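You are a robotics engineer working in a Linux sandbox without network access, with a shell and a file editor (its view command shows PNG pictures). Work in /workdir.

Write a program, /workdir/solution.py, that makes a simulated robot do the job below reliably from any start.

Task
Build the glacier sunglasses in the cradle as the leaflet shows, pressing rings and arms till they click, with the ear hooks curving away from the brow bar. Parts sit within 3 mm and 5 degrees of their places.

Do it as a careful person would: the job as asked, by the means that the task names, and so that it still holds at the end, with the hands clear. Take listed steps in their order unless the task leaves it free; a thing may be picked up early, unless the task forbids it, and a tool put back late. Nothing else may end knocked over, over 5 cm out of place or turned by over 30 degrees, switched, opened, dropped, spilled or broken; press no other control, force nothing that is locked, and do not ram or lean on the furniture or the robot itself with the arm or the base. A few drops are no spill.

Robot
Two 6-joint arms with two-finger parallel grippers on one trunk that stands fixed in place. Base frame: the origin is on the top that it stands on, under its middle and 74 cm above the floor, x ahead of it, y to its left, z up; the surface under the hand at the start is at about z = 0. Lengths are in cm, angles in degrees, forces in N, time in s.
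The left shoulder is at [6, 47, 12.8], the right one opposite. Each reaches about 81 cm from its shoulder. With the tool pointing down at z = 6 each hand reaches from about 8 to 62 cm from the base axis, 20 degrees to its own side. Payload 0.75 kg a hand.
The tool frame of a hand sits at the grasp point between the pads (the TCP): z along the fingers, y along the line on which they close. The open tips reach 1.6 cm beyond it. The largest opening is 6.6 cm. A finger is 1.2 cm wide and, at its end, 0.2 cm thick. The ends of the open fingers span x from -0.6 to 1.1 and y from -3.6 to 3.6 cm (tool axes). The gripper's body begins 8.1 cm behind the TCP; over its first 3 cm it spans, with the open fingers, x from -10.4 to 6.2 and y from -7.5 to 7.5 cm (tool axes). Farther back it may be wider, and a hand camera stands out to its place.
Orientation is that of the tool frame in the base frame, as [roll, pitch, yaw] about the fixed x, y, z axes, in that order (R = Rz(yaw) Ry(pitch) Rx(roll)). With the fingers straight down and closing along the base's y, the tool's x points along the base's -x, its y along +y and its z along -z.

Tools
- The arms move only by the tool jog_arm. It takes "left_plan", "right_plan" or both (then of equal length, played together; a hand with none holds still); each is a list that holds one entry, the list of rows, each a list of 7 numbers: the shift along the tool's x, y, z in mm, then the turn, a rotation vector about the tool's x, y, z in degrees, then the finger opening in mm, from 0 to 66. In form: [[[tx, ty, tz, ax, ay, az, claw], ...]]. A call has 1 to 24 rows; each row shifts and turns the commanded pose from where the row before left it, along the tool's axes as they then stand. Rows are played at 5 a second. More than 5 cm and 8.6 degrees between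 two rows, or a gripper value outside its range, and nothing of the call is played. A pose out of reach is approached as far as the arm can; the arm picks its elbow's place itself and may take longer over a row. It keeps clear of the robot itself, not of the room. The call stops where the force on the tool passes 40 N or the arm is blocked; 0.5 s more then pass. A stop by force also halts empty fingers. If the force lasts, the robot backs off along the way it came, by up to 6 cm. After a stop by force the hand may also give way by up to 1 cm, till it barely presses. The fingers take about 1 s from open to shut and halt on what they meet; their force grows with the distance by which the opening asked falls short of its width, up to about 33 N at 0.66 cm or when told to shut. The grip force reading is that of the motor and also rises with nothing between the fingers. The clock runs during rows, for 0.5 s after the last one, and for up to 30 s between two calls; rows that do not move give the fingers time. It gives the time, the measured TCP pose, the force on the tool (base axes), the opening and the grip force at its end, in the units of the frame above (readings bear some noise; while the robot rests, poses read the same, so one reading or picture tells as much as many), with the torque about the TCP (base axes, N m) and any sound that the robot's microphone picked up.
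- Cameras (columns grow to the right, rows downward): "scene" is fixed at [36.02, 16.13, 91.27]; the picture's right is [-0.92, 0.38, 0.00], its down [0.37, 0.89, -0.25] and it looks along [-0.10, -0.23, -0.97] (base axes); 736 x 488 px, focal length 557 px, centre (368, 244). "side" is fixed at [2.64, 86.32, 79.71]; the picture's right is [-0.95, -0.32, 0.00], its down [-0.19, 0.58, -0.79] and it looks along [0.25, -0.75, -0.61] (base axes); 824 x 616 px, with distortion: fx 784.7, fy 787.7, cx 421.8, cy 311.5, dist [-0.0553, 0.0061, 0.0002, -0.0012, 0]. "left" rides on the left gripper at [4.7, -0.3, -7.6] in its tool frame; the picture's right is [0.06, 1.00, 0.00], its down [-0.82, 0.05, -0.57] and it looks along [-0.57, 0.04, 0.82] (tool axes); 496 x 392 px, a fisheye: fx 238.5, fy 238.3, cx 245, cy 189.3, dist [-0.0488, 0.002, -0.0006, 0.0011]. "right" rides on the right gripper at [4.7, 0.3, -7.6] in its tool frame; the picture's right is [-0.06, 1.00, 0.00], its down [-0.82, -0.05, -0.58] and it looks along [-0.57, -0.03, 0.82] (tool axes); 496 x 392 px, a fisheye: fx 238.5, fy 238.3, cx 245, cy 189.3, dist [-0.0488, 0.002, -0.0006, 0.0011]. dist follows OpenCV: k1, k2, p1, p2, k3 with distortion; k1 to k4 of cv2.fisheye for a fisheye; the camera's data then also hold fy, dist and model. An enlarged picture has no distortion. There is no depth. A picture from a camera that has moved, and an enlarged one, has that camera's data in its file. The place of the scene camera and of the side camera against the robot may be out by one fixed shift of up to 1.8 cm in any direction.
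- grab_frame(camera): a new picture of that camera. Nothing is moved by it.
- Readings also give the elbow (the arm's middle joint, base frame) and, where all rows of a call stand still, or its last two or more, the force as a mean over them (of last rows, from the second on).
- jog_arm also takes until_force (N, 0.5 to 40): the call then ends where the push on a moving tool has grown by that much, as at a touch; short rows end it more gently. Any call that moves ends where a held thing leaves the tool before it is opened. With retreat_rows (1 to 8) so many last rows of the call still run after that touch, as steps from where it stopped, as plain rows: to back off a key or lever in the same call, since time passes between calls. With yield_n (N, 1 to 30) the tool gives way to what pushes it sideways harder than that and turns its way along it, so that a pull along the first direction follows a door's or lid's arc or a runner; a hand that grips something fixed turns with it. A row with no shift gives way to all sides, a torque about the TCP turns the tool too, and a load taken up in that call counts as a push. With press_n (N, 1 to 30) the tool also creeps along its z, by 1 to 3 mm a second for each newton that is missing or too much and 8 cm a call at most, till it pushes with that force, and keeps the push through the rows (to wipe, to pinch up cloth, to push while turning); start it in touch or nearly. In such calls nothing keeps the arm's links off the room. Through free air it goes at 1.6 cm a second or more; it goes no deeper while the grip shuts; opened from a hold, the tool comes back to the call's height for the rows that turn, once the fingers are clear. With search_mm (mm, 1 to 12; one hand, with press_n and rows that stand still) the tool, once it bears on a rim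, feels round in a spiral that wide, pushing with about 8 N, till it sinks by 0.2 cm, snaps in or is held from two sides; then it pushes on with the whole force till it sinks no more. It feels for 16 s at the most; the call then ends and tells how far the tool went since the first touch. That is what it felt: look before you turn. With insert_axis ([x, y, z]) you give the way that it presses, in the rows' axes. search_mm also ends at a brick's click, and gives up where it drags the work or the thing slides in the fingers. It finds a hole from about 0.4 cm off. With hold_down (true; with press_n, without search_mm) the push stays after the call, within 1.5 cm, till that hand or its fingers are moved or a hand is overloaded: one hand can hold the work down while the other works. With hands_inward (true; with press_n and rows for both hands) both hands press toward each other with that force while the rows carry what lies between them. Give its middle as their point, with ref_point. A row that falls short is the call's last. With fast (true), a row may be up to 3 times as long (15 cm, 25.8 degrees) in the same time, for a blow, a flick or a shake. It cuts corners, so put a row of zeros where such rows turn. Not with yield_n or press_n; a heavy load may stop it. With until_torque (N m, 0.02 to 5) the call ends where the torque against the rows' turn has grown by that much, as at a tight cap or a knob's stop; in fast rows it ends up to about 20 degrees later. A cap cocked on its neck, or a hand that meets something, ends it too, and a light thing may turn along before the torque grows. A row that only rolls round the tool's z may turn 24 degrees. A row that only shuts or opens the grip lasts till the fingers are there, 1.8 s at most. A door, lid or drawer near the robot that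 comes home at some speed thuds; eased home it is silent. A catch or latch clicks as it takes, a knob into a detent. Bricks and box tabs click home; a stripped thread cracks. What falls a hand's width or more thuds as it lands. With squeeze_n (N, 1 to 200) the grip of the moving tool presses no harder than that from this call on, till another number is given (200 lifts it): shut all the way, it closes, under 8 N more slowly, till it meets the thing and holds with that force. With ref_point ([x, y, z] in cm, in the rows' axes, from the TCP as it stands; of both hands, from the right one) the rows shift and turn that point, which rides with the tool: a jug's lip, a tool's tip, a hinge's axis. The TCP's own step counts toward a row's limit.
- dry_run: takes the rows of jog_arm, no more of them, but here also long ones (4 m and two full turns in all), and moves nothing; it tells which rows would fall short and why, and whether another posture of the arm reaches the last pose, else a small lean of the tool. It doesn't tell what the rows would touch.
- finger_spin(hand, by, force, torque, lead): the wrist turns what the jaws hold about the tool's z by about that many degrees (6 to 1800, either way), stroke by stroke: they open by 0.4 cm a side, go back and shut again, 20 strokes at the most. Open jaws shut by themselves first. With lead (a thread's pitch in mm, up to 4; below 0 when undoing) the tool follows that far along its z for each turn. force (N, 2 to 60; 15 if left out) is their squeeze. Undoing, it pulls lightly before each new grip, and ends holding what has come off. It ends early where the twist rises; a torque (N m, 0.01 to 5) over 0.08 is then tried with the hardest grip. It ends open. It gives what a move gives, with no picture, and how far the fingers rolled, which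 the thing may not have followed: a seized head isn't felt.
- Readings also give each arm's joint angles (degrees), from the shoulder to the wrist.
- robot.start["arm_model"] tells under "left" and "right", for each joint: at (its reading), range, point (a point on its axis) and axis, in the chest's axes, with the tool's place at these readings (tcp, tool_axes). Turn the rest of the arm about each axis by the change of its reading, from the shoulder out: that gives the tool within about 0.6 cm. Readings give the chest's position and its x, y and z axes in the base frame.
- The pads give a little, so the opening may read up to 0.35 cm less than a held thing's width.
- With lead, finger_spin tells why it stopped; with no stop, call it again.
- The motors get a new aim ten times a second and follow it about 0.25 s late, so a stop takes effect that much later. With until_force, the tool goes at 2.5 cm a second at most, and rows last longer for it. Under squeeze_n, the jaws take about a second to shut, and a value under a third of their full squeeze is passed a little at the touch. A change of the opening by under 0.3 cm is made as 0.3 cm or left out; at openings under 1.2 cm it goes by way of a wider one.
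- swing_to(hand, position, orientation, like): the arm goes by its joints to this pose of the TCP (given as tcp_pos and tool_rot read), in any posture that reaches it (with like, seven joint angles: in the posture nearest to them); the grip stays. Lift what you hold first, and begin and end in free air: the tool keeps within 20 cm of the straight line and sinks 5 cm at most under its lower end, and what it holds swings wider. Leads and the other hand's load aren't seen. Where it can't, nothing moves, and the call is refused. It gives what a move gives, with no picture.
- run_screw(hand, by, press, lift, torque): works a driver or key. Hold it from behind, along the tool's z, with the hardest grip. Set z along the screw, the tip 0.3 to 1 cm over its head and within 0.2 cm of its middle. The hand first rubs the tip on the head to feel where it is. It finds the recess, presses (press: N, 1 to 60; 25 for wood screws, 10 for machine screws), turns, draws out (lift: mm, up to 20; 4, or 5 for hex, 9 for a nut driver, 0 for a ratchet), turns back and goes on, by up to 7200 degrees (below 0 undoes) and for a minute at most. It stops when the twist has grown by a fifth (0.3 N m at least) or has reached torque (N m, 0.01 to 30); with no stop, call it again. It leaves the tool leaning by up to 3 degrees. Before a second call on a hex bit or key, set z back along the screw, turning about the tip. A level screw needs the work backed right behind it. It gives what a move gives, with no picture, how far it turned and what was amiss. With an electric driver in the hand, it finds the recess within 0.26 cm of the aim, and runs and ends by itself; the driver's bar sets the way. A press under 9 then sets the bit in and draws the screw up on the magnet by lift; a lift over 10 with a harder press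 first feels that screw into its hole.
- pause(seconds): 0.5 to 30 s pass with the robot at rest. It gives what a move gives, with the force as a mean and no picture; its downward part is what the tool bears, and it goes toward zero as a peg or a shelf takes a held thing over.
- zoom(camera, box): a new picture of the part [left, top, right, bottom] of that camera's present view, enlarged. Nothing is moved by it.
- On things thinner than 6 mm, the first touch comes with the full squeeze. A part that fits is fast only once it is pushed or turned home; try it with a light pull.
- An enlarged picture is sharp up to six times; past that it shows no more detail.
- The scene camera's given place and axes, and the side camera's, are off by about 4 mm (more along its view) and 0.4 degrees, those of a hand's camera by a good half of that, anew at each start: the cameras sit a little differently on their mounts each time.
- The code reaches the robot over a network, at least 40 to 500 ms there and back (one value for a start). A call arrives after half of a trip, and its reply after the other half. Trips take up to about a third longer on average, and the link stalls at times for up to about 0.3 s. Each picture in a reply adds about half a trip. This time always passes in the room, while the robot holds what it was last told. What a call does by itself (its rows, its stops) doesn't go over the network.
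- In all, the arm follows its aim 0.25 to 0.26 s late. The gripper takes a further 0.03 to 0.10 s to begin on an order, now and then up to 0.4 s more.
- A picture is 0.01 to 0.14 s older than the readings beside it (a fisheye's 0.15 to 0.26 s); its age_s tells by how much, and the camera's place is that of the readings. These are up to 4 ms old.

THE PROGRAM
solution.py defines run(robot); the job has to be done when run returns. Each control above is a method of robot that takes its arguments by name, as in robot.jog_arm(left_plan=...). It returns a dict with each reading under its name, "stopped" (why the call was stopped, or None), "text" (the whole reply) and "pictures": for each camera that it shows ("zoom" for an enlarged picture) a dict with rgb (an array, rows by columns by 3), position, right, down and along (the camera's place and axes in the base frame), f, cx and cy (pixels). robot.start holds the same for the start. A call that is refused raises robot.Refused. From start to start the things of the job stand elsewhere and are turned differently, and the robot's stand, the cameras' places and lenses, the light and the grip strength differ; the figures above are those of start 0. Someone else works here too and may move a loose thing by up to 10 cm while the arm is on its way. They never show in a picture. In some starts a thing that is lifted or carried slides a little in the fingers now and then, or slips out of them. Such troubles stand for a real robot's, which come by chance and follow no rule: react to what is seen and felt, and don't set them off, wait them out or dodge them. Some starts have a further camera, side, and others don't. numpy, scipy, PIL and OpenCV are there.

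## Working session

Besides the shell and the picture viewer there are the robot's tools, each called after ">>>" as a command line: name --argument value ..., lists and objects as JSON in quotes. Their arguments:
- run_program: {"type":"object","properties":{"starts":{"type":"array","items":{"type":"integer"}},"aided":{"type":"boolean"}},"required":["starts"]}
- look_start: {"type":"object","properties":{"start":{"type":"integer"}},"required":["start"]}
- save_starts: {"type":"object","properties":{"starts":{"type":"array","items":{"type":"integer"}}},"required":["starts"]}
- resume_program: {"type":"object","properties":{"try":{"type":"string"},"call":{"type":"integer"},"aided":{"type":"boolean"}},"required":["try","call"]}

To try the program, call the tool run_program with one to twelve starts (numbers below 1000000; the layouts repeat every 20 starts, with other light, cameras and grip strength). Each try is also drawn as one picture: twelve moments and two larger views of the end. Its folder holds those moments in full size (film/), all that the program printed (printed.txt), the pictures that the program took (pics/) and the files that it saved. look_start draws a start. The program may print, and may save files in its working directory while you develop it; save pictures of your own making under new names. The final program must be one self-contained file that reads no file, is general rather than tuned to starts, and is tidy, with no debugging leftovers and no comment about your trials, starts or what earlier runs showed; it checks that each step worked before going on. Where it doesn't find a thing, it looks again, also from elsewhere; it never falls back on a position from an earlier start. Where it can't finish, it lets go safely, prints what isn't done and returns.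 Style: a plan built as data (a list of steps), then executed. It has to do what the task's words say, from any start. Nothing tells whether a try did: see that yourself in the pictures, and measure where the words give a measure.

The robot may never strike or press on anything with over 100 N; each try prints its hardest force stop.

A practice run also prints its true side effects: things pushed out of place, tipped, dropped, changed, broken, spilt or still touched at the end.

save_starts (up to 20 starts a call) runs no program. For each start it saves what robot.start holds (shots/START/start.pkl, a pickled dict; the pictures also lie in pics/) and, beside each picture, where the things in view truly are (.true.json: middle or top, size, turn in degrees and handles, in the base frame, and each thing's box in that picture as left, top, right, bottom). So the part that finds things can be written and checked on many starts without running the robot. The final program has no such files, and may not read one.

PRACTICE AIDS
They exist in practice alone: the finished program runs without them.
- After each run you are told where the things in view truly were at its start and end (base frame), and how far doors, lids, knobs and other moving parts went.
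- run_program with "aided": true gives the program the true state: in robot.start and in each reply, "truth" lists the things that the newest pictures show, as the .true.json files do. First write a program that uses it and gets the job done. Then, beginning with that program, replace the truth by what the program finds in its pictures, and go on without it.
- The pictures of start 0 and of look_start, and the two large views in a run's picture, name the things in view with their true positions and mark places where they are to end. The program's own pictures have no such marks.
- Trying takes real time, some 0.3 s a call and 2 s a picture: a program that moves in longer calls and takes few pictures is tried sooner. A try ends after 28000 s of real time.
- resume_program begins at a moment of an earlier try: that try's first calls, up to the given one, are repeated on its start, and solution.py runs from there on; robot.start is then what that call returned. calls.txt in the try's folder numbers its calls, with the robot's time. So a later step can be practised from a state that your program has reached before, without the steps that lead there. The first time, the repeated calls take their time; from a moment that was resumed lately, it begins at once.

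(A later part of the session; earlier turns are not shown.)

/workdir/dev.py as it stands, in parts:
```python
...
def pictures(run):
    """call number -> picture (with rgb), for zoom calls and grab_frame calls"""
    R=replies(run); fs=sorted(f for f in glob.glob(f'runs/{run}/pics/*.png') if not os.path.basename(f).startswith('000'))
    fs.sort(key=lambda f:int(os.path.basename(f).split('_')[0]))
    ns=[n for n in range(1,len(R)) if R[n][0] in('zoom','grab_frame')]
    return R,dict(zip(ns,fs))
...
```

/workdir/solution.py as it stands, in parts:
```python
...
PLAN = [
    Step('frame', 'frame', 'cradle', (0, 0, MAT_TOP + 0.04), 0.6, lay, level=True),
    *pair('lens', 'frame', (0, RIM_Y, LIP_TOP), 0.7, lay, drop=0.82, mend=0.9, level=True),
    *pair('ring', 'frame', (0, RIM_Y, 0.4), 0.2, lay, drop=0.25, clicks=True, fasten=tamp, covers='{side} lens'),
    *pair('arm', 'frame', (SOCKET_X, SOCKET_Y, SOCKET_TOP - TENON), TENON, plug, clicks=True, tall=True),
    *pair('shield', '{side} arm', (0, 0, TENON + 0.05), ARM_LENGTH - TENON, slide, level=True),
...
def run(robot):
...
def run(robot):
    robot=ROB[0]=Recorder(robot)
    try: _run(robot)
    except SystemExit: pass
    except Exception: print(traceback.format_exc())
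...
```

```bash
cd /workdir && for s in 112 113; do echo == $s; grep -n "" runs/025_start$s/dev.txt | sed -n '/#### left lens/,/#### left ring/p' | grep -v "look@" | cut -c1-150 | head -90; done
```

```text
== 112
66:#### left lens @168 t=288
67: =first_leg@168 lens 0.5 left w4.5/0 goal
68: =first_leg@168 lens 0.5 left w4.5/0 goal
69: =first_leg@168 lens 0.5 left w4.5/0 goal
70:grip@170 lens [-2.03 12.49 1.82 | -0.8 -0.9 0.0]
72: =behold@175 lens [-2.04 12.50 1.85 | -0.8 0.1 0.1] 
74: =behold@181 lens [-2.03 12.50 1.86 | -0.9 0.3 0.1] 
75: =advance@185 -1.0 0.11 True F5 w5.72 c0
76: =grip@187 [0.06 0.00 0.08 | 0.3 -0.1 -0.0] F3 w4.43 c0
77: =advance@191 1.0 1.00 True F-4 w4.43 c0
79: =behold@194 lens [-0.06 0.01 -0.08 | 0.3 0.8 0.1] 
81: =behold@199 lens [-0.03 -0.00 -0.11 | -0.1 0.7 0.0] 
83: =behold@208 lens [-0.03 0.01 -0.12 | 0.5 1.0 0.1] 
84:    refit lens [-0.01 -0.00 0.02 | -0.5 -0.2 -0.1] 93 0.85 1.1s 
86: =behold@215 lens [-0.02 0.02 -0.14 | 0.9 1.0 0.2] 
87: =line_up@215 2 [-0.02 0.01 0.95 | 0.5 -0.1 -0.2]
88: =advance@216 -1.0 0.13 True F4 w4.43 c0
89: =ease [-0.03 3.66 3.57 | 0.6 0.0 -0.6] F4 w4.43 c0
90:PRINT 216 left lens: the lens does not go straight down
91: =advance@222 1.0 1.50 True F-6 w4.43 c0
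92:#### left lens @222 t=386
93: =first_leg@222 lens 0.3 left w4.4/1 goal
95: =behold@228 lens [-0.03 0.00 -0.13 | 0.3 1.1 0.1] 
97: =behold@236 lens [-0.03 0.00 -0.13 | 0.4 1.2 0.1] 
98:    refit lens [0.02 0.03 -0.07 | 1.8 -0.3 0.1] 98 0.90 1.1s 
100: =behold@248 lens [-0.03 0.02 -0.10 | 1.0 0.1 0.1] 
102: =behold@254 lens [-0.03 0.03 -0.11 | 1.4 0.4 0.2] 
103: =line_up@254 2 [-0.03 0.01 1.10 | -0.4 -0.1 -0.3]
104: =advance@257 -1.0 0.28 True F5 w4.43 c0
105: =ease [0.04 3.55 3.50 | -0.4 -0.5 -0.8] F5 w4.43 c0
106:let_go@257 left F5 w4.43 c0
107: =advance@264 1.0 1.00 True F-6 w4.93 c0
108: =advance@268 1.0 1.50 True F-7 w6.59 c0
110: =behold@273 lens [-0.02 3.60 0.23 | -0.2 -2.3 -0.3] 
111:    refit lens [-0.01 -0.00 0.02 | -0.5 -0.6 -0.3] 101 0.78 0.9s 
112: =gauge@273 lens [-0.03 3.60 0.26 | -0.7 -2.9 -0.6] 
113:DONE left lens [-0.03 3.60 0.20 | -0.0 -0.0 -0.6] 
114:#### right lens @273 t=469
115: =first_leg@273 lens 0.7 left w4.5/12 goal
116:grip@275 lens [-2.03 21.56 1.80 | -1.5 -0.2 0.0]
118: =behold@280 lens [-2.03 21.51 1.82 | 0.9 0.6 -0.0] 
120: =behold@287 lens [-2.02 21.50 1.81 | 1.2 0.8 -0.1] 
121: =advance@289 -1.0 0.19 True F4 w5.69 c0
122: =grip@291 [-0.04 -0.02 0.04 | -0.0 -0.0 0.5] F6 w4.43 c0
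123: =advance@295 1.0 1.00 True F-7 w4.43 c0
125: =behold@298 lens [0.08 -0.00 -0.06 | -0.1 -0.3 -0.4] 
127: =behold@302 lens [0.08 -0.01 -0.05 | -0.5 -0.4 -0.3] 
129: =behold@311 lens [0.05 -0.00 0.03 | -0.4 -1.5 -0.5] 
130:    refit lens [0.00 -0.00 -0.00 | -0.1 0.0 0.2] 89 0.82 1.0s 
132: =behold@323 lens [0.04 -0.01 0.04 | -0.7 -1.7 -0.5] 
133:PRINT 325 right lens: the lens slipped out of the left hand
134:search@327 lens missed 0
135:examine@327 lens [-0.05 -3.7   2.94]
140:    refit lens [-0.24 0.03 0.35 | 10.4 9.2 59.6] 81 0.80 0.7s 
141: =examine@343 True [-0.28 -3.67 3.19 | 10.5 9.1 58.4] 
142:#### right lens @343 t=610
143:true_up@343 lens
145: =behold@348 lens [-0.24 -3.59 0.54 | 10.7 8.7 59.5] 
147: =behold@360 lens [-0.24 -3.60 0.53 | 10.1 7.7 59.5] 
148: =advance@364 -1.0 0.75 False F12 w5.98 c0
149: =advance@372 1.0 1.00 True F-2 w5.54 c0
150: =advance@375 1.0 1.50 True F-6 w6.55 c0
152: =behold@382 lens [-0.00 -3.63 0.20 | 0.5 0.9 60.0] 
153:    refit lens [-0.01 -0.02 0.02 | 0.9 -0.2 -0.0] 88 0.78 1.0s 
154: =gauge@382 lens [0.01 -3.65 0.21 | 1.4 1.2 59.9] 
155:DONE right lens [0.01 -3.65 0.20 | 0.0 0.0 59.9] 
156:#### left ring @382 t=692
== 113
66:#### left lens @166 t=266
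67: =first_leg@166 lens 0.5 left w4.5/0 goal
68: =first_leg@166 lens 0.5 left w4.5/0 goal
69: =first_leg@166 lens 0.5 left w4.5/0 goal
70:grip@168 lens [-2.05 12.49 1.82 | 0.1 -1.1 0.0]
72: =behold@173 lens [-2.03 12.51 1.85 | -0.5 -0.1 0.0] 
74: =behold@180 lens [-2.03 12.51 1.87 | -0.6 0.2 -0.1] 
75: =advance@184 -1.0 0.13 True F3 w5.65 c0
76: =grip@186 [-0.01 -0.02 -0.04 | 0.0 0.2 -0.1] F7 w4.39 c0
77: =advance@190 1.0 1.00 True F-4 w4.39 c0
79: =behold@193 lens [-0.04 0.02 0.02 | 0.9 0.1 0.2] 
81: =behold@198 lens [-0.02 0.00 -0.04 | 0.4 0.5 0.1] 
83: =behold@208 lens [-0.01 0.00 -0.06 | 0.7 1.0 0.4] 
84:    refit lens [0.02 0.02 -0.07 | 1.7 -0.2 0.3] 102 0.92 1.0s 
86: =behold@216 lens [-0.01 0.01 -0.05 | 0.3 0.5 -0.1] 
87: =line_up@216 2 [-0.04 -0.03 1.19 | -1.1 0.3 -0.2]
88: =advance@221 -1.0 0.37 True F3 w4.39 c0
89: =ease [0.03 3.54 3.69 | -1.7 -0.0 -0.2] F3 w4.39 c0
90:PRINT 221 left lens: the lens does not go straight down
91: =advance@227 1.0 1.50 True F-3 w4.39 c0
92:#### left lens @227 t=384
93: =first_leg@227 lens 0.2 left w4.4/1 goal
95: =behold@233 lens [-0.01 0.00 -0.06 | 0.0 0.9 0.0] 
97: =behold@242 lens [-0.00 -0.00 -0.08 | 0.1 1.3 0.0] 
98:    refit lens [-0.00 -0.00 0.01 | -0.2 0.1 -0.1] 101 0.88 0.8s 
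100: =behold@248 lens [0.00 0.00 -0.08 | -0.1 1.2 0.0] 
101: =line_up@248 2 [0.03 -0.01 1.09 | 0.2 0.4 0.1]
102: =advance@249 -1.0 0.27 True F4 w4.39 c0
103: =ease [0.03 3.64 3.66 | 0.1 0.1 0.1] F4 w4.39 c0
104:let_go@249 left F4 w4.39 c0
105: =advance@255 1.0 1.00 True F-5 w4.90 c0
106: =advance@258 1.0 1.50 True F-7 w6.61 c0
108: =behold@263 lens [0.03 3.58 0.22 | -0.9 -1.6 -0.1] 
109:    refit lens [-0.00 -0.00 0.01 | -0.1 -0.2 -0.1] 115 0.90 0.9s 
110: =gauge@263 lens [0.02 3.58 0.22 | -1.0 -1.8 -0.1] 
111:DONE left lens [0.02 3.58 0.20 | -0.0 -0.0 -0.1] 
112:#### right lens @263 t=430
113: =first_leg@263 lens 0.7 left w4.5/12 goal
114:grip@265 lens [-2.03 21.54 1.80 | -1.0 -0.7 0.0]
116: =behold@270 lens [-2.02 21.52 1.83 | 0.6 0.9 0.0] 
118: =behold@276 lens [-2.05 21.51 1.85 | 0.8 1.0 0.1] 
119: =advance@279 -1.0 0.14 True F6 w5.71 c0
120: =grip@282 [0.01 0.01 -0.04 | 0.1 0.1 0.3] F2 w4.45 c0
121: =advance@286 1.0 1.00 True F-5 w4.45 c0
123: =behold@289 lens [-0.04 0.00 0.03 | -0.1 -0.4 0.1] 
124:PRINT 291 right lens: the lens slipped out of the left hand
125:search@293 lens missed 0
126:examine@293 lens [ 0.   -3.54  2.94]
131:    refit lens [0.63 2.24 0.49 | -0.5 1.8 -58.1] 94 0.88 0.8s 
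132: =examine@310 True [0.63 -1.29 3.33 | -0.5 1.8 -58.0] 
133:#### right lens @310 t=510
134: =first_leg@310 lens 1.0 right w4.5/0 goal
135:grip@310 lens [0.63 -1.29 3.33 | -0.5 1.8 -58.0]
137: =behold@315 lens [0.64 -1.29 3.32 | -0.9 0.5 -58.1] 
139: =behold@323 lens [0.64 -1.29 3.33 | -1.2 -0.1 -58.3] 
140: =advance@331 -1.0 0.11 True F3 w5.71 c0
141: =grip@333 [-0.00 -0.01 -0.04 | 0.0 0.0 -0.2] F0 w4.45 c0
142: =advance@339 1.0 1.00 True F-4 w4.45 c0
144: =behold@342 lens [-0.03 -0.00 0.04 | 0.2 0.5 0.2] 
146: =behold@346 lens [-0.03 0.00 0.03 | 0.3 0.5 0.6] 
148: =behold@356 lens [-0.04 -0.01 0.06 | 0.1 0.1 0.9] 
149:    refit lens [-0.00 0.00 -0.01 | 0.1 0.4 -0.1] 108 0.98 1.1s 
151: =behold@362 lens [-0.03 -0.02 0.05 | -0.6 -0.4 1.2] 
153: =behold@369 lens [0.01 0.00 -0.00 | -0.5 -0.3 1.3] 
155: =behold@376 lens [0.01 0.00 -0.02 | -0.4 0.3 1.5] 
156: =line_up@376 2 [-0.02 0.01 0.91 | -0.6 -0.6 -0.1]
157: =advance@377 -1.0 0.09 True F3 w4.45 c0
158: =ease [-0.00 -3.46 3.71 | -0.3 -0.8 -60.2] F3 w4.45 c0
159:let_go@377 right F3 w4.45 c0
160: =advance@383 1.0 1.00 True F-0 w4.93 c0
161: =advance@386 1.0 1.50 True F-7 w6.61 c0
163: =behold@391 lens [-0.01 -3.65 0.20 | 1.2 1.2 -60.2] 
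164:    refit lens [0.02 -0.02 0.02 | 0.6 0.9 -0.1] 85 0.77 1.0s 
165: =gauge@391 lens [-0.01 -3.68 0.22 | 2.2 1.8 -60.3] 
166:DONE right lens [-0.01 -3.68 0.20 | 0.0 0.0 -60.3] 
167:#### left ring @391 t=657
```

```bash
cd /workdir && cat build.py && python build.py && head -30 solution.py && cat src/c_vision.py && grep -n -i "open(\|pickle\|truth\|debug\|trial\|start [0-9]\|TODO" solution.py
```

```text
"""build.py [exp.py ...]  -> solution.py = src + dev tail"""
import sys,glob
parts=[open(f).read().rstrip('\n') for f in sorted(glob.glob('/workdir/src/[a-z]_*.py'))]
parts+=[open(f).read() for f in sys.argv[1:]]
open('/workdir/solution.py','w').write('\n\n\n'.join(parts).rstrip('\n')+'\n')
import itertools
import re
from collections import Counter
from dataclasses import dataclass, field, replace

import cv2
import numpy as np
from scipy.linalg import block_diag
from scipy.spatial import ConvexHull
from scipy.spatial.transform import Rotation

# ---------------------------------------------------------------------------
# Poses (4 x 4 matrices; lengths in cm)
# ---------------------------------------------------------------------------

X, Y, Z = np.eye(3)
LEVEL = np.array([1, 1, 1e-3, 1e-3, 1e-3, 1])    # the freedom of a thing that lies on a level top


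def pose(p=(0, 0, 0), R=None):
    T = np.eye(4)
    T[:3, 3] = p
    if R is not None:
        T[:3, :3] = R
    return T


def inv(T):
    return pose(-T[:3, :3].T @ T[:3, 3], T[:3, :3].T)

# ---------------------------------------------------------------------------
# Seeing: fit the outlines of the shapes to the edges in the pictures
# ---------------------------------------------------------------------------

DARK = 12.0    # added to colours before their logarithm is taken
# How far (cm) a seen edge may lie off a shape's edge; reflections blur those of the cradle's block and mat.
EDGE_ERROR = np.array([0.15 if material in ('chrome', 'mat') else 0.012 for material in MATERIALS])


@dataclass(eq=False)
class Body:
    """A shape at a pose, given in the frame of its parent, with the covariance of that pose."""
    name: str
    shape: Shape = None
    local: np.ndarray = field(default_factory=pose)
    parent: 'Body' = None
    matched: bool = True
    doubt: np.ndarray = field(default_factory=lambda: 1e-8 * np.eye(6))
    pivot: np.ndarray = field(default_factory=pose)    # the frame, in its own, in which it shifts and turns
    freedom: object = 1.0                              # how freely, along and about each axis
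    fast: bool = False                                 # it has clicked into its parent
    missed: int = 0                                    # looks on end that should have shown it, and did not

    @property
    def T(self):
        return self.local if self.parent is None else self.parent.T @ self.local

    @property
    def middle(self):
        return apply(self.T, self.shape.middle)

    def put(self, T, parent=None, pivot=None, freedom=1.0):
        self.parent, self.freedom, self.missed = parent, freedom, 0
        self.local = T if parent is None else inv(parent.T) @ T
        self.pivot = pose(self.shape.middle) if pivot is None else pivot

    def lineage(self):
        return [self] + ([] if self.parent is None else self.parent.lineage())

    def loosen(self, shift, degrees, afresh=False):
        """Allow for unseen motion."""
        A = adjoint(self.pivot) * np.repeat([shift, np.radians(degrees)], 3) * self.freedom
        self.doubt = A @ A.T + (0 if afresh else self.doubt)


class Shot:
    """A picture, taken by a camera that is a Body (x right, y down, z ahead)."""

    def __init__(self, picture, camera):
        self.camera = camera
        self.screens = []    # bodies that stood in its view, but have moved on since
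        self.rgb = picture['rgb'].astype(np.float32)
        self.size = np.array(self.rgb.shape[1::-1])
        self.f = np.array([picture['f'], picture.get('fy', picture['f'])])
        self.centre = np.array([picture['cx'], picture['cy']]) - 0.5
        self.fisheye = picture['dist'] if picture.get('model') == 'fisheye' else None

    def bend(self, a):
        return a * np.polyval([*self.fisheye[::-1], 1], a * a)

    def project(self, P):
        """Pixels of points that are given in the camera's frame."""
        if self.fisheye is None:
            return self.centre + self.f * P[..., :2] / np.maximum(P[..., 2:], 1e-3)
        r = np.maximum(np.linalg.norm(P[..., :2], axis=-1, keepdims=True), 1e-9)
        return self.centre + self.f * P[..., :2] / r * self.bend(np.minimum(np.arctan2(r, P[..., 2:]), 1.5))

    def rays(self, uv):
        """Unit rays of pixels, in the camera's frame."""
        xy = (uv - self.centre) / self.f
        if self.fisheye is None:
            return unit(np.concatenate([xy, np.ones_like(xy[..., :1])], axis=-1))
        table = np.linspace(0, 1.5, 300)
        a = np.interp(np.linalg.norm(xy, axis=-1, keepdims=True), self.bend(table), table)
        return np.concatenate([unit(xy) * np.sin(a), np.cos(a)], axis=-1)

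    def pixels(self, P):
        return self.project(apply(inv(self.camera.T), P))

    def shows(self, uv, margin=3):
        inside = ((uv > margin) & (uv < self.size - 1 - margin)).all(-1)
        if self.fisheye is not None:
            inside &= np.linalg.norm(uv - self.centre, axis=-1) < self.size[0] / 2 - 5 - margin
        return inside

    def colours(self, uv):
        uv = uv.astype(np.float32)
        return cv2.remap(self.rgb, uv[..., 0], uv[..., 1], cv2.INTER_LINEAR, borderMode=cv2.BORDER_REPLICATE)

    def cast(self, bodies, uv):
        """What the pixels should show: distance, number of the body, and material."""
        rays, C = self.rays(uv), self.camera.T
        depth, number = np.full(len(uv), np.inf), np.full(len(uv), -1)
        material = np.full(len(uv), MATERIALS.index('room'))
        for k, body in enumerate(bodies):
            V = inv(body.T) @ C
            d, piece = body.shape.cast(V[:3, 3], rays @ V[:3, :3].T)
            nearer = d < depth
            depth[nearer], number[nearer] = d[nearer], k
            material[nearer] = body.shape.material[piece[nearer]]
        return depth, number, material


def edge_weights():
    """For each pair of materials, weights on log colour that make their step about 1."""
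    logs = np.log(np.array([COLOURS[m] for m in MATERIALS]) + DARK)
    shade = np.array([SHADE.get(m, 0.3) for m in MATERIALS])
    weights = np.zeros((len(logs), len(logs), 3))
    for a, b in itertools.permutations(range(len(logs)), 2):
        step = logs[a] - logs[b]
        w = np.linalg.solve(0.012 * np.eye(3) + shade[a] ** 2 + shade[b] ** 2, step)
        if w @ step > 2.0:
            weights[a, b] = w / (w @ step)
    return weights


EDGE_WEIGHTS = edge_weights()


def outline_samples(shot, body, bodies, spacing):
    """Points on the visible outline of a body, with the colour step expected across each."""
    shape, V = body.shape, inv(shot.camera.T) @ body.T
    edges = shape.outline(inv(V)[:3, 3])
    A, B = (apply(V, shape.corners[edges[:, i]]) for i in (0, 1))
    sweep = np.arccos(np.clip((unit(A) * unit(B)).sum(1), -1, 1))
    wanted = np.minimum(sweep * shot.f[0] / spacing, 400)
    count = np.diff(np.floor(np.cumsum(np.r_[0.5, wanted]))).astype(int)
    e = np.repeat(np.arange(len(edges)), count)
    s = (np.arange(len(e)) - np.repeat(np.cumsum(count) - count, count) + 0.5) / count[e]
    P = A[e] + s[:, None] * (B - A)[e]
    uv = shot.project(P)
    keep = shot.shows(uv, 5) & (P[:, 2] > 0.5)
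    e, P, uv = e[keep], P[keep], uv[keep]
    along = unit(shot.project(P + 0.01 * unit(B - A)[e]) - uv)
    normal = np.c_[along[:, 1], -along[:, 0]]
    inward = shot.project(P + 0.01 * unit(apply(V, shape.centre[edges[e, 2]]) - P)) - uv
    normal *= np.where((normal * inward).sum(1) > 0, -1, 1)[:, None]
    probes = uv + np.array([-2.0, -0.1, 0.1, 2.5])[:, None, None] * normal
    depth, number, material = (a.reshape(4, -1) for a in shot.cast(bodies + shot.screens, probes.reshape(-1, 2)))
    weights = EDGE_WEIGHTS[material[1], material[2]]
    keep = ((number[1] == bodies.index(body)) & (depth[1] > np.linalg.norm(P, axis=1) - 0.6)
            & (material[1] == shape.material[edges[e, 2]]) & (material[0] == material[1])
            & (material[2] == material[3]) & weights.any(1))
    return dict(P=apply(inv(V), P[keep]), normal=normal[keep], weights=weights[keep],
                error=EDGE_ERROR[material[1, keep]])


def find_edges(shot, uv, normal, weights, reach):
    """Offset (px) along each normal of the best matching edge within reach; nan where none is."""
    n = int(np.ceil(reach.max())) + 4
    t = np.arange(-n, n + 1)
    along = np.c_[-normal[:, 1], normal[:, 0]]
    line = uv[:, None] + t[:, None] * normal[:, None]
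    colour = sum(shot.colours(line + k * along[:, None]) for k in (-2, -1, 0, 1, 2)) / 5
    level = np.einsum('ntc,nc->nt', np.log(colour + DARK), weights)
    step = (level[:, :-4] + level[:, 1:-3] - level[:, 3:-1] - level[:, 4:]) / 2
    t = t[2:-2]
    peak = np.zeros(step.shape, bool)
    peak[:, 1:-1] = (step[:, 1:-1] >= step[:, :-2]) & (step[:, 1:-1] > step[:, 2:]) & (step[:, 1:-1] > 0.2)
    peak &= (np.abs(t) <= reach[:, None] + 0.5) & shot.shows(line[:, 2:-2])
    score = np.where(peak, np.minimum(step, 0.8) * np.exp(-0.7 * (t / reach[:, None]) ** 2), 0)
    best = np.clip(score.argmax(1), 2, len(t) - 3)
    window = colour[np.arange(len(uv))[:, None], best[:, None] + np.arange(-2, 7).clip(-1, 5)[1:-1]]
    rise = np.diff(window, axis=1)
    rise = np.maximum(np.einsum('ntc,nc->nt', rise, window[:, -2] - window[:, 1]), 0) ** 2
    offset = t[best] + (rise @ (np.arange(6) - 2.5)) / np.maximum(rise.sum(1), 1e-9)
    return np.where(score.max(1) > 0, offset, np.nan)


def residual_rows(shot, body, samples, free):
    """Pixels of the samples, and how their offsets change with the free poses and with place."""
    P = apply(body.T, samples['P'])
    uv = shot.pixels(P)
    slope = np.einsum('knj,nj->nk', shot.pixels(P + 1e-3 * np.eye(3)[:, None]) - uv, samples['normal']) * 1e3
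    J = np.zeros((len(P), 6 * len(free)))
    moved, seeing = body.lineage(), shot.camera.lineage()
    for k, other in enumerate(free):
        sign = (other in moved) - (other in seeing)
        if sign:
            T = other.T
            J[:, 6 * k:6 * k + 6] = sign * np.c_[slope @ T[:3, :3], np.cross(P - T[:3, 3], slope) @ T[:3, :3]]
    return uv, J, slope


@dataclass
class Fit:
    """The outcome of a fit: for each body, how many samples were looked for and were found."""
    shots: list
    sought: Counter = field(default_factory=Counter)
    found: Counter = field(default_factory=Counter)

    def share(self, body):
        return self.found[body] / max(self.sought[body], 1)

    def sees(self, body, share=0.5, least=15):
        return self.found[body] >= least and self.share(body) >= share

    @property
    def hits(self):
        return sum(self.found.values())

    @property
    def overall(self):
        return self.hits / max(sum(self.sought.values()), 1)


def fit(shots, bodies, free, rounds=7, spacing=9):
    """Move the free bodies, within their doubts, till the outlines lie on the pictures' edges."""
    before = [body.local for body in free]
    doubt = block_diag(*[body.doubt for body in free])
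    prior, d = np.linalg.inv(doubt), np.zeros(len(doubt))
    for stage in range(rounds):
        if stage in (0, 2, rounds - 2):
            groups = [(shot, body, outline_samples(shot, body, bodies, spacing)) for shot in shots for body in bodies
                      if body.matched and set(free) & {*body.lineage(), *shot.camera.lineage()}]
            groups = [group for group in groups if len(group[2]['P'])]
        targets = []
        for shot, body, samples in groups:
            uv, J, slope = residual_rows(shot, body, samples, free)
            floor = np.hypot(0.45, samples['error'] * np.linalg.norm(slope, axis=1))
            reach = np.clip(2.5 * np.sqrt(((J @ doubt) * J).sum(1)), 2 + 2 * floor, 70)
            offset = find_edges(shot, uv, samples['normal'], samples['weights'], reach)
            targets.append(((uv * samples['normal']).sum(1) + offset, floor, reach))
        for narrow in (0.5, 0.2, 0.08):
            H, g, result = prior.copy(), -prior @ d, Fit(shots)
            for (shot, body, samples), (target, floor, reach) in zip(groups, targets):
                uv, J, _ = residual_rows(shot, body, samples, free)
                miss = np.nan_to_num(target - (uv * samples['normal']).sum(1), nan=1e3)
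                scale = np.maximum(floor, narrow * reach)
                w = (1 + (miss / scale / 2) ** 2) ** -2 / scale ** 2 / 4
                H += J.T @ (w[:, None] * J)
                g += J.T @ (w * miss)
                result.sought[body] += len(miss)
                result.found[body] += int((np.abs(miss) < 2.5 * floor).sum())
            d = d + np.linalg.solve(H, g)
            for body, T, step in zip(free, before, d.reshape(-1, 6)):
                body.local = T @ twist(step)
        after = np.linalg.inv(H)
        doubt = 0.25 * doubt + after
    for k, body in enumerate(free):
        body.doubt = after[6 * k:6 * k + 6, 6 * k:6 * k + 6]
    return result


def refit(shots, bodies, part, hints=(), guesses=()):
    """Fit one part afresh from where it is, from round about and from other poses (in its parent's frame).

    The best fit is kept; of fits that are about as good, one from a hint; if all are bad, none.
    """
    random, spread = np.random.default_rng(0), np.repeat([0.2, np.radians(5)], 3) * part.freedom
    nearby = [part.local @ part.pivot @ twist(random.normal(0, spread)) @ inv(part.pivot) for _ in range(6)]
    fits = [(8, part.local, part.doubt, Fit(shots))]
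    for starts, favour, plays in (([part.local, *hints], 1.08, (0.1, 0.05)), (nearby, 1, (0.12, 0.05)),
                                  (guesses, 1, (0.3, 0.15, 0.05))):
        for start in starts:
            part.local = start
            for play in plays:
                part.loosen(play, 25 * play, afresh=True)
                seen = fit(shots, bodies, [part])
            fits.append((favour * seen.hits * seen.overall, part.local, part.doubt, seen))
    _, part.local, part.doubt, seen = max(fits, key=lambda found: found[0])
    return seen
```

```bash
cd /workdir && for s in 115; do echo == $s; grep -n "" runs/025_start$s/dev.txt | sed -n '/#### left shield/,$p' | grep -v "look@" | grep "####\|PRINT\|gauge\|DONE\|FINAL\|true_up\|=ease\|=line_up\|=grip\|examine" | cut -c1-150 | head -70; done; grep -h "FINAL\|PRINT" runs/025_start129/dev.txt; grep -B12 -A22 "PRINT.*come round" runs/025_start117/dev.txt | grep -v look@ | cut -c1-140
```

```text
== 115
321:#### left shield @834 t=1516
331: =grip@860 [-0.31 0.02 0.05 | -0.0 -0.5 -0.0] F3 w0.86 c4
342: =line_up@896 2 [-0.04 0.03 11.04 | 0.1 -0.0 0.2]
359: =ease [0.70 6.98 3.86 | 0.3 -0.7 -178.6] F4 w0.86 c4
366: =gauge@949 shield [-0.02 -0.04 0.88 | 8.1 0.0 -178.6] 
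367:PRINT 949 left shield: the shield is not in its place
369:examine@950 shield [0.72 7.02 5.4 ]
375: =examine@967 True [0.79 6.96 3.86 | 0.1 0.2 -178.0] 
376:#### right shield @967 t=1764
384: =grip@989 [-0.18 0.00 -0.02 | 0.0 -0.5 0.0] F6 w0.86 c4
395: =line_up@1024 2 [-0.01 0.02 11.13 | 0.2 -0.2 0.4]
412: =ease [0.98 -7.12 3.98 | 0.1 -0.4 1.3] F6 w0.86 c4
419: =gauge@1081 shield [-0.10 -0.03 1.04 | -0.1 -1.9 -0.5] 
420:DONE right shield [-0.10 -0.03 0.83 | -0.0 -0.0 -0.5] 
421:#### left hook @1081 t=1963
431: =grip@1101 [-0.06 -0.01 0.04 | -0.2 0.1 -0.3] F0 w0.88 c4
442: =line_up@1131 2 [0.02 0.02 2.34 | 0.0 -0.2 0.1]
444: =ease [0.59 7.06 12.72 | 0.7 -0.7 1.5] F4 w0.87 c4
451: =gauge@1158 hook [0.05 -0.06 9.64 | -1.8 -2.4 1.9] 
452:PRINT 1158 left hook: the hook is not in its place
454:examine@1159 hook [-0.29  7.   14.87]
460: =examine@1175 True [0.65 7.00 12.75 | -2.3 -3.4 3.4] 
461:#### left hook @1175 t=2121
462:true_up@1175 hook
473: =gauge@1205 hook [0.05 -0.03 9.66 | -0.7 -3.0 1.9] 
474:PRINT 1205 left hook: the hook is not in its place
476:examine@1206 hook [-0.3   7.12 14.89]
482: =examine@1222 True [0.66 7.10 12.72 | 0.9 -3.6 1.9] 
483:#### right hook @1222 t=2200
491: =grip@1239 [0.04 0.01 0.05 | 0.0 -0.0 -0.0] F5 w0.60 c4
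504: =line_up@1278 2 [-0.04 0.01 2.12 | -0.2 -0.0 -0.2]
506: =ease [0.98 -7.03 12.78 | 0.2 -0.3 2.0] F3 w0.60 c4
513: =gauge@1300 hook [0.04 -0.03 9.62 | -1.6 -2.3 -0.0] 
514:DONE right hook [0.04 -0.03 9.62 | -1.6 -2.3 -0.0] 
521:FINAL frame [-0.06 -0.05 2.64 | -0.1 0.1 1.5] 
522:FINAL left lens [-0.03 3.57 0.20 | 0.0 0.0 1.4] 
523:FINAL right lens [-0.01 -3.65 0.20 | 0.0 -0.0 1.3] 
524:FINAL left ring [-0.01 3.59 0.37 | -0.8 -0.4 -0.5] 
525:FINAL right ring [0.02 -3.61 0.39 | 0.2 0.2 0.6] 
526:FINAL left arm [0.79 7.05 0.41 | -0.1 -0.1 -0.2] 
527:FINAL right arm [0.81 -7.05 0.41 | 0.1 -0.2 0.2] 
528:FINAL left shield [0.05 -0.03 0.82 | -0.1 0.2 -178.6] 
529:FINAL right shield [0.02 -0.01 0.82 | -0.1 0.0 -1.0] 
530:FINAL left hook [0.04 0.03 9.63 | 0.8 -2.8 0.7] 
531:FINAL right hook [0.04 -0.03 9.63 | -1.6 -2.4 -0.0] 
532:PRINT 1321 The sunglasses are built.
PRINT 909 left shield: the shield is not in its place
FINAL frame [-0.05 -0.11 2.64 | 0.0 0.1 1.2] 
FINAL left lens [0.01 3.60 0.20 | -0.0 0.0 0.2] 
FINAL right lens [0.00 -3.58 0.20 | -0.0 0.0 -0.1] 
FINAL left ring [-0.03 3.61 0.39 | -0.1 0.1 0.4] 
FINAL right ring [-0.03 -3.59 0.39 | 0.0 -0.3 1.7] 
FINAL left arm [0.77 7.06 0.41 | 0.1 -0.1 0.2] 
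FINAL right arm [0.79 -7.09 0.43 | -0.2 -0.1 -0.1] 
FINAL left shield [-0.05 -0.06 0.82 | 0.0 0.0 0.5] 
FINAL right shield [0.04 -0.00 0.82 | -0.0 0.0 0.7] 
FINAL left hook [0.05 0.01 9.66 | -0.3 -2.3 0.0] 
FINAL right hook [0.04 -0.03 9.62 | 0.5 -2.3 -0.4] 
PRINT 1218 The sunglasses are built.
    refit shield [-0.02 0.00 0.05 | -0.0 -0.5 0.0] 57 0.83 0.8s 
 =gauge@978 shield [-0.09 0.01 0.96 | -0.1 -1.1 -0.1] 
DONE right shield [-0.09 0.01 0.83 | -0.0 -0.0 -0.1] 
#### left hook @978 t=1912
 =first_leg@978 hook 18.7 right w0.7/28 meet nipw0.5/87
 =first_leg@978 hook 2.2 right w0.9/40 goal
 =first_leg@978 hook 2.2 right w0.9/40 goal
grip@978 hook [9.12 -24.52 1.49 | 0.5 -2.0 -0.5]
 =behold@985 hook [9.15 -24.55 1.53 | 0.3 -2.4 -1.3] 
 =behold@994 hook [9.15 -24.62 1.55 | -0.4 -2.6 -1.3] 
PRINT 1001 left hook: the fingers do not come round the hook
 =advance@1006 0.8 1.50 True F-5 w2.17 c4
 =advance@1009 0.8 1.50 True F-4 w2.17 c4
search@1010 hook missed 0
examine@1010 hook [  8.18 -24.58   3.72]
    refit hook [-0.02 0.06 -0.02 | -0.1 1.3 -9.1] 89 1.00 0.9s 
 =examine@1025 True [9.14 -24.55 1.54 | -0.2 -1.3 -10.4] 
#### left hook @1025 t=2025
 =first_leg@1025 hook 3.2 right w0.9/52 goal
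grip@1025 hook [9.14 -24.55 1.54 | -0.2 -1.3 -10.4]
 =behold@1032 hook [9.13 -24.64 1.55 | -0.8 -1.0 -10.6] 
 =behold@1038 hook [9.11 -24.69 1.56 | -1.2 -1.0 -10.7] 
 =advance@1048 -1.0 0.09 True F4 w1.98 c4
 =grip@1050 [-0.03 -0.04 0.02 | 0.1 -0.0 -0.3] F4 w0.82 c4
 =advance@1055 1.0 1.80 True F-7 w0.82 c4
 =behold@1058 hook [0.03 0.00 -0.02 | -0.4 0.4 0.0] 
```

```bash
cd /workdir && python - <<'E'
p='src/a_geometry.py'; s=open(p).read()
open(p,'w').write('''"""Build the glacier sunglasses in their cradle.

PLAN, near the end of this file, lists the leaflet's steps, and run() works through it. The hands' cameras
tell where the parts and the hands truly are: the outlines of known shapes are fitted to the pictures. Each
step is checked by sight, and by its click where it has one; a step that went wrong is done again.
"""
'''+s)
E
python build.py && python undefined.py && python -m py_compile solution.py && cp solution.py final_026.py && wc -l solution.py
```

```text
unused ['ARM_NIPS', 'HOOK_NIPS', 'run']
long []
2325 solution.py
```

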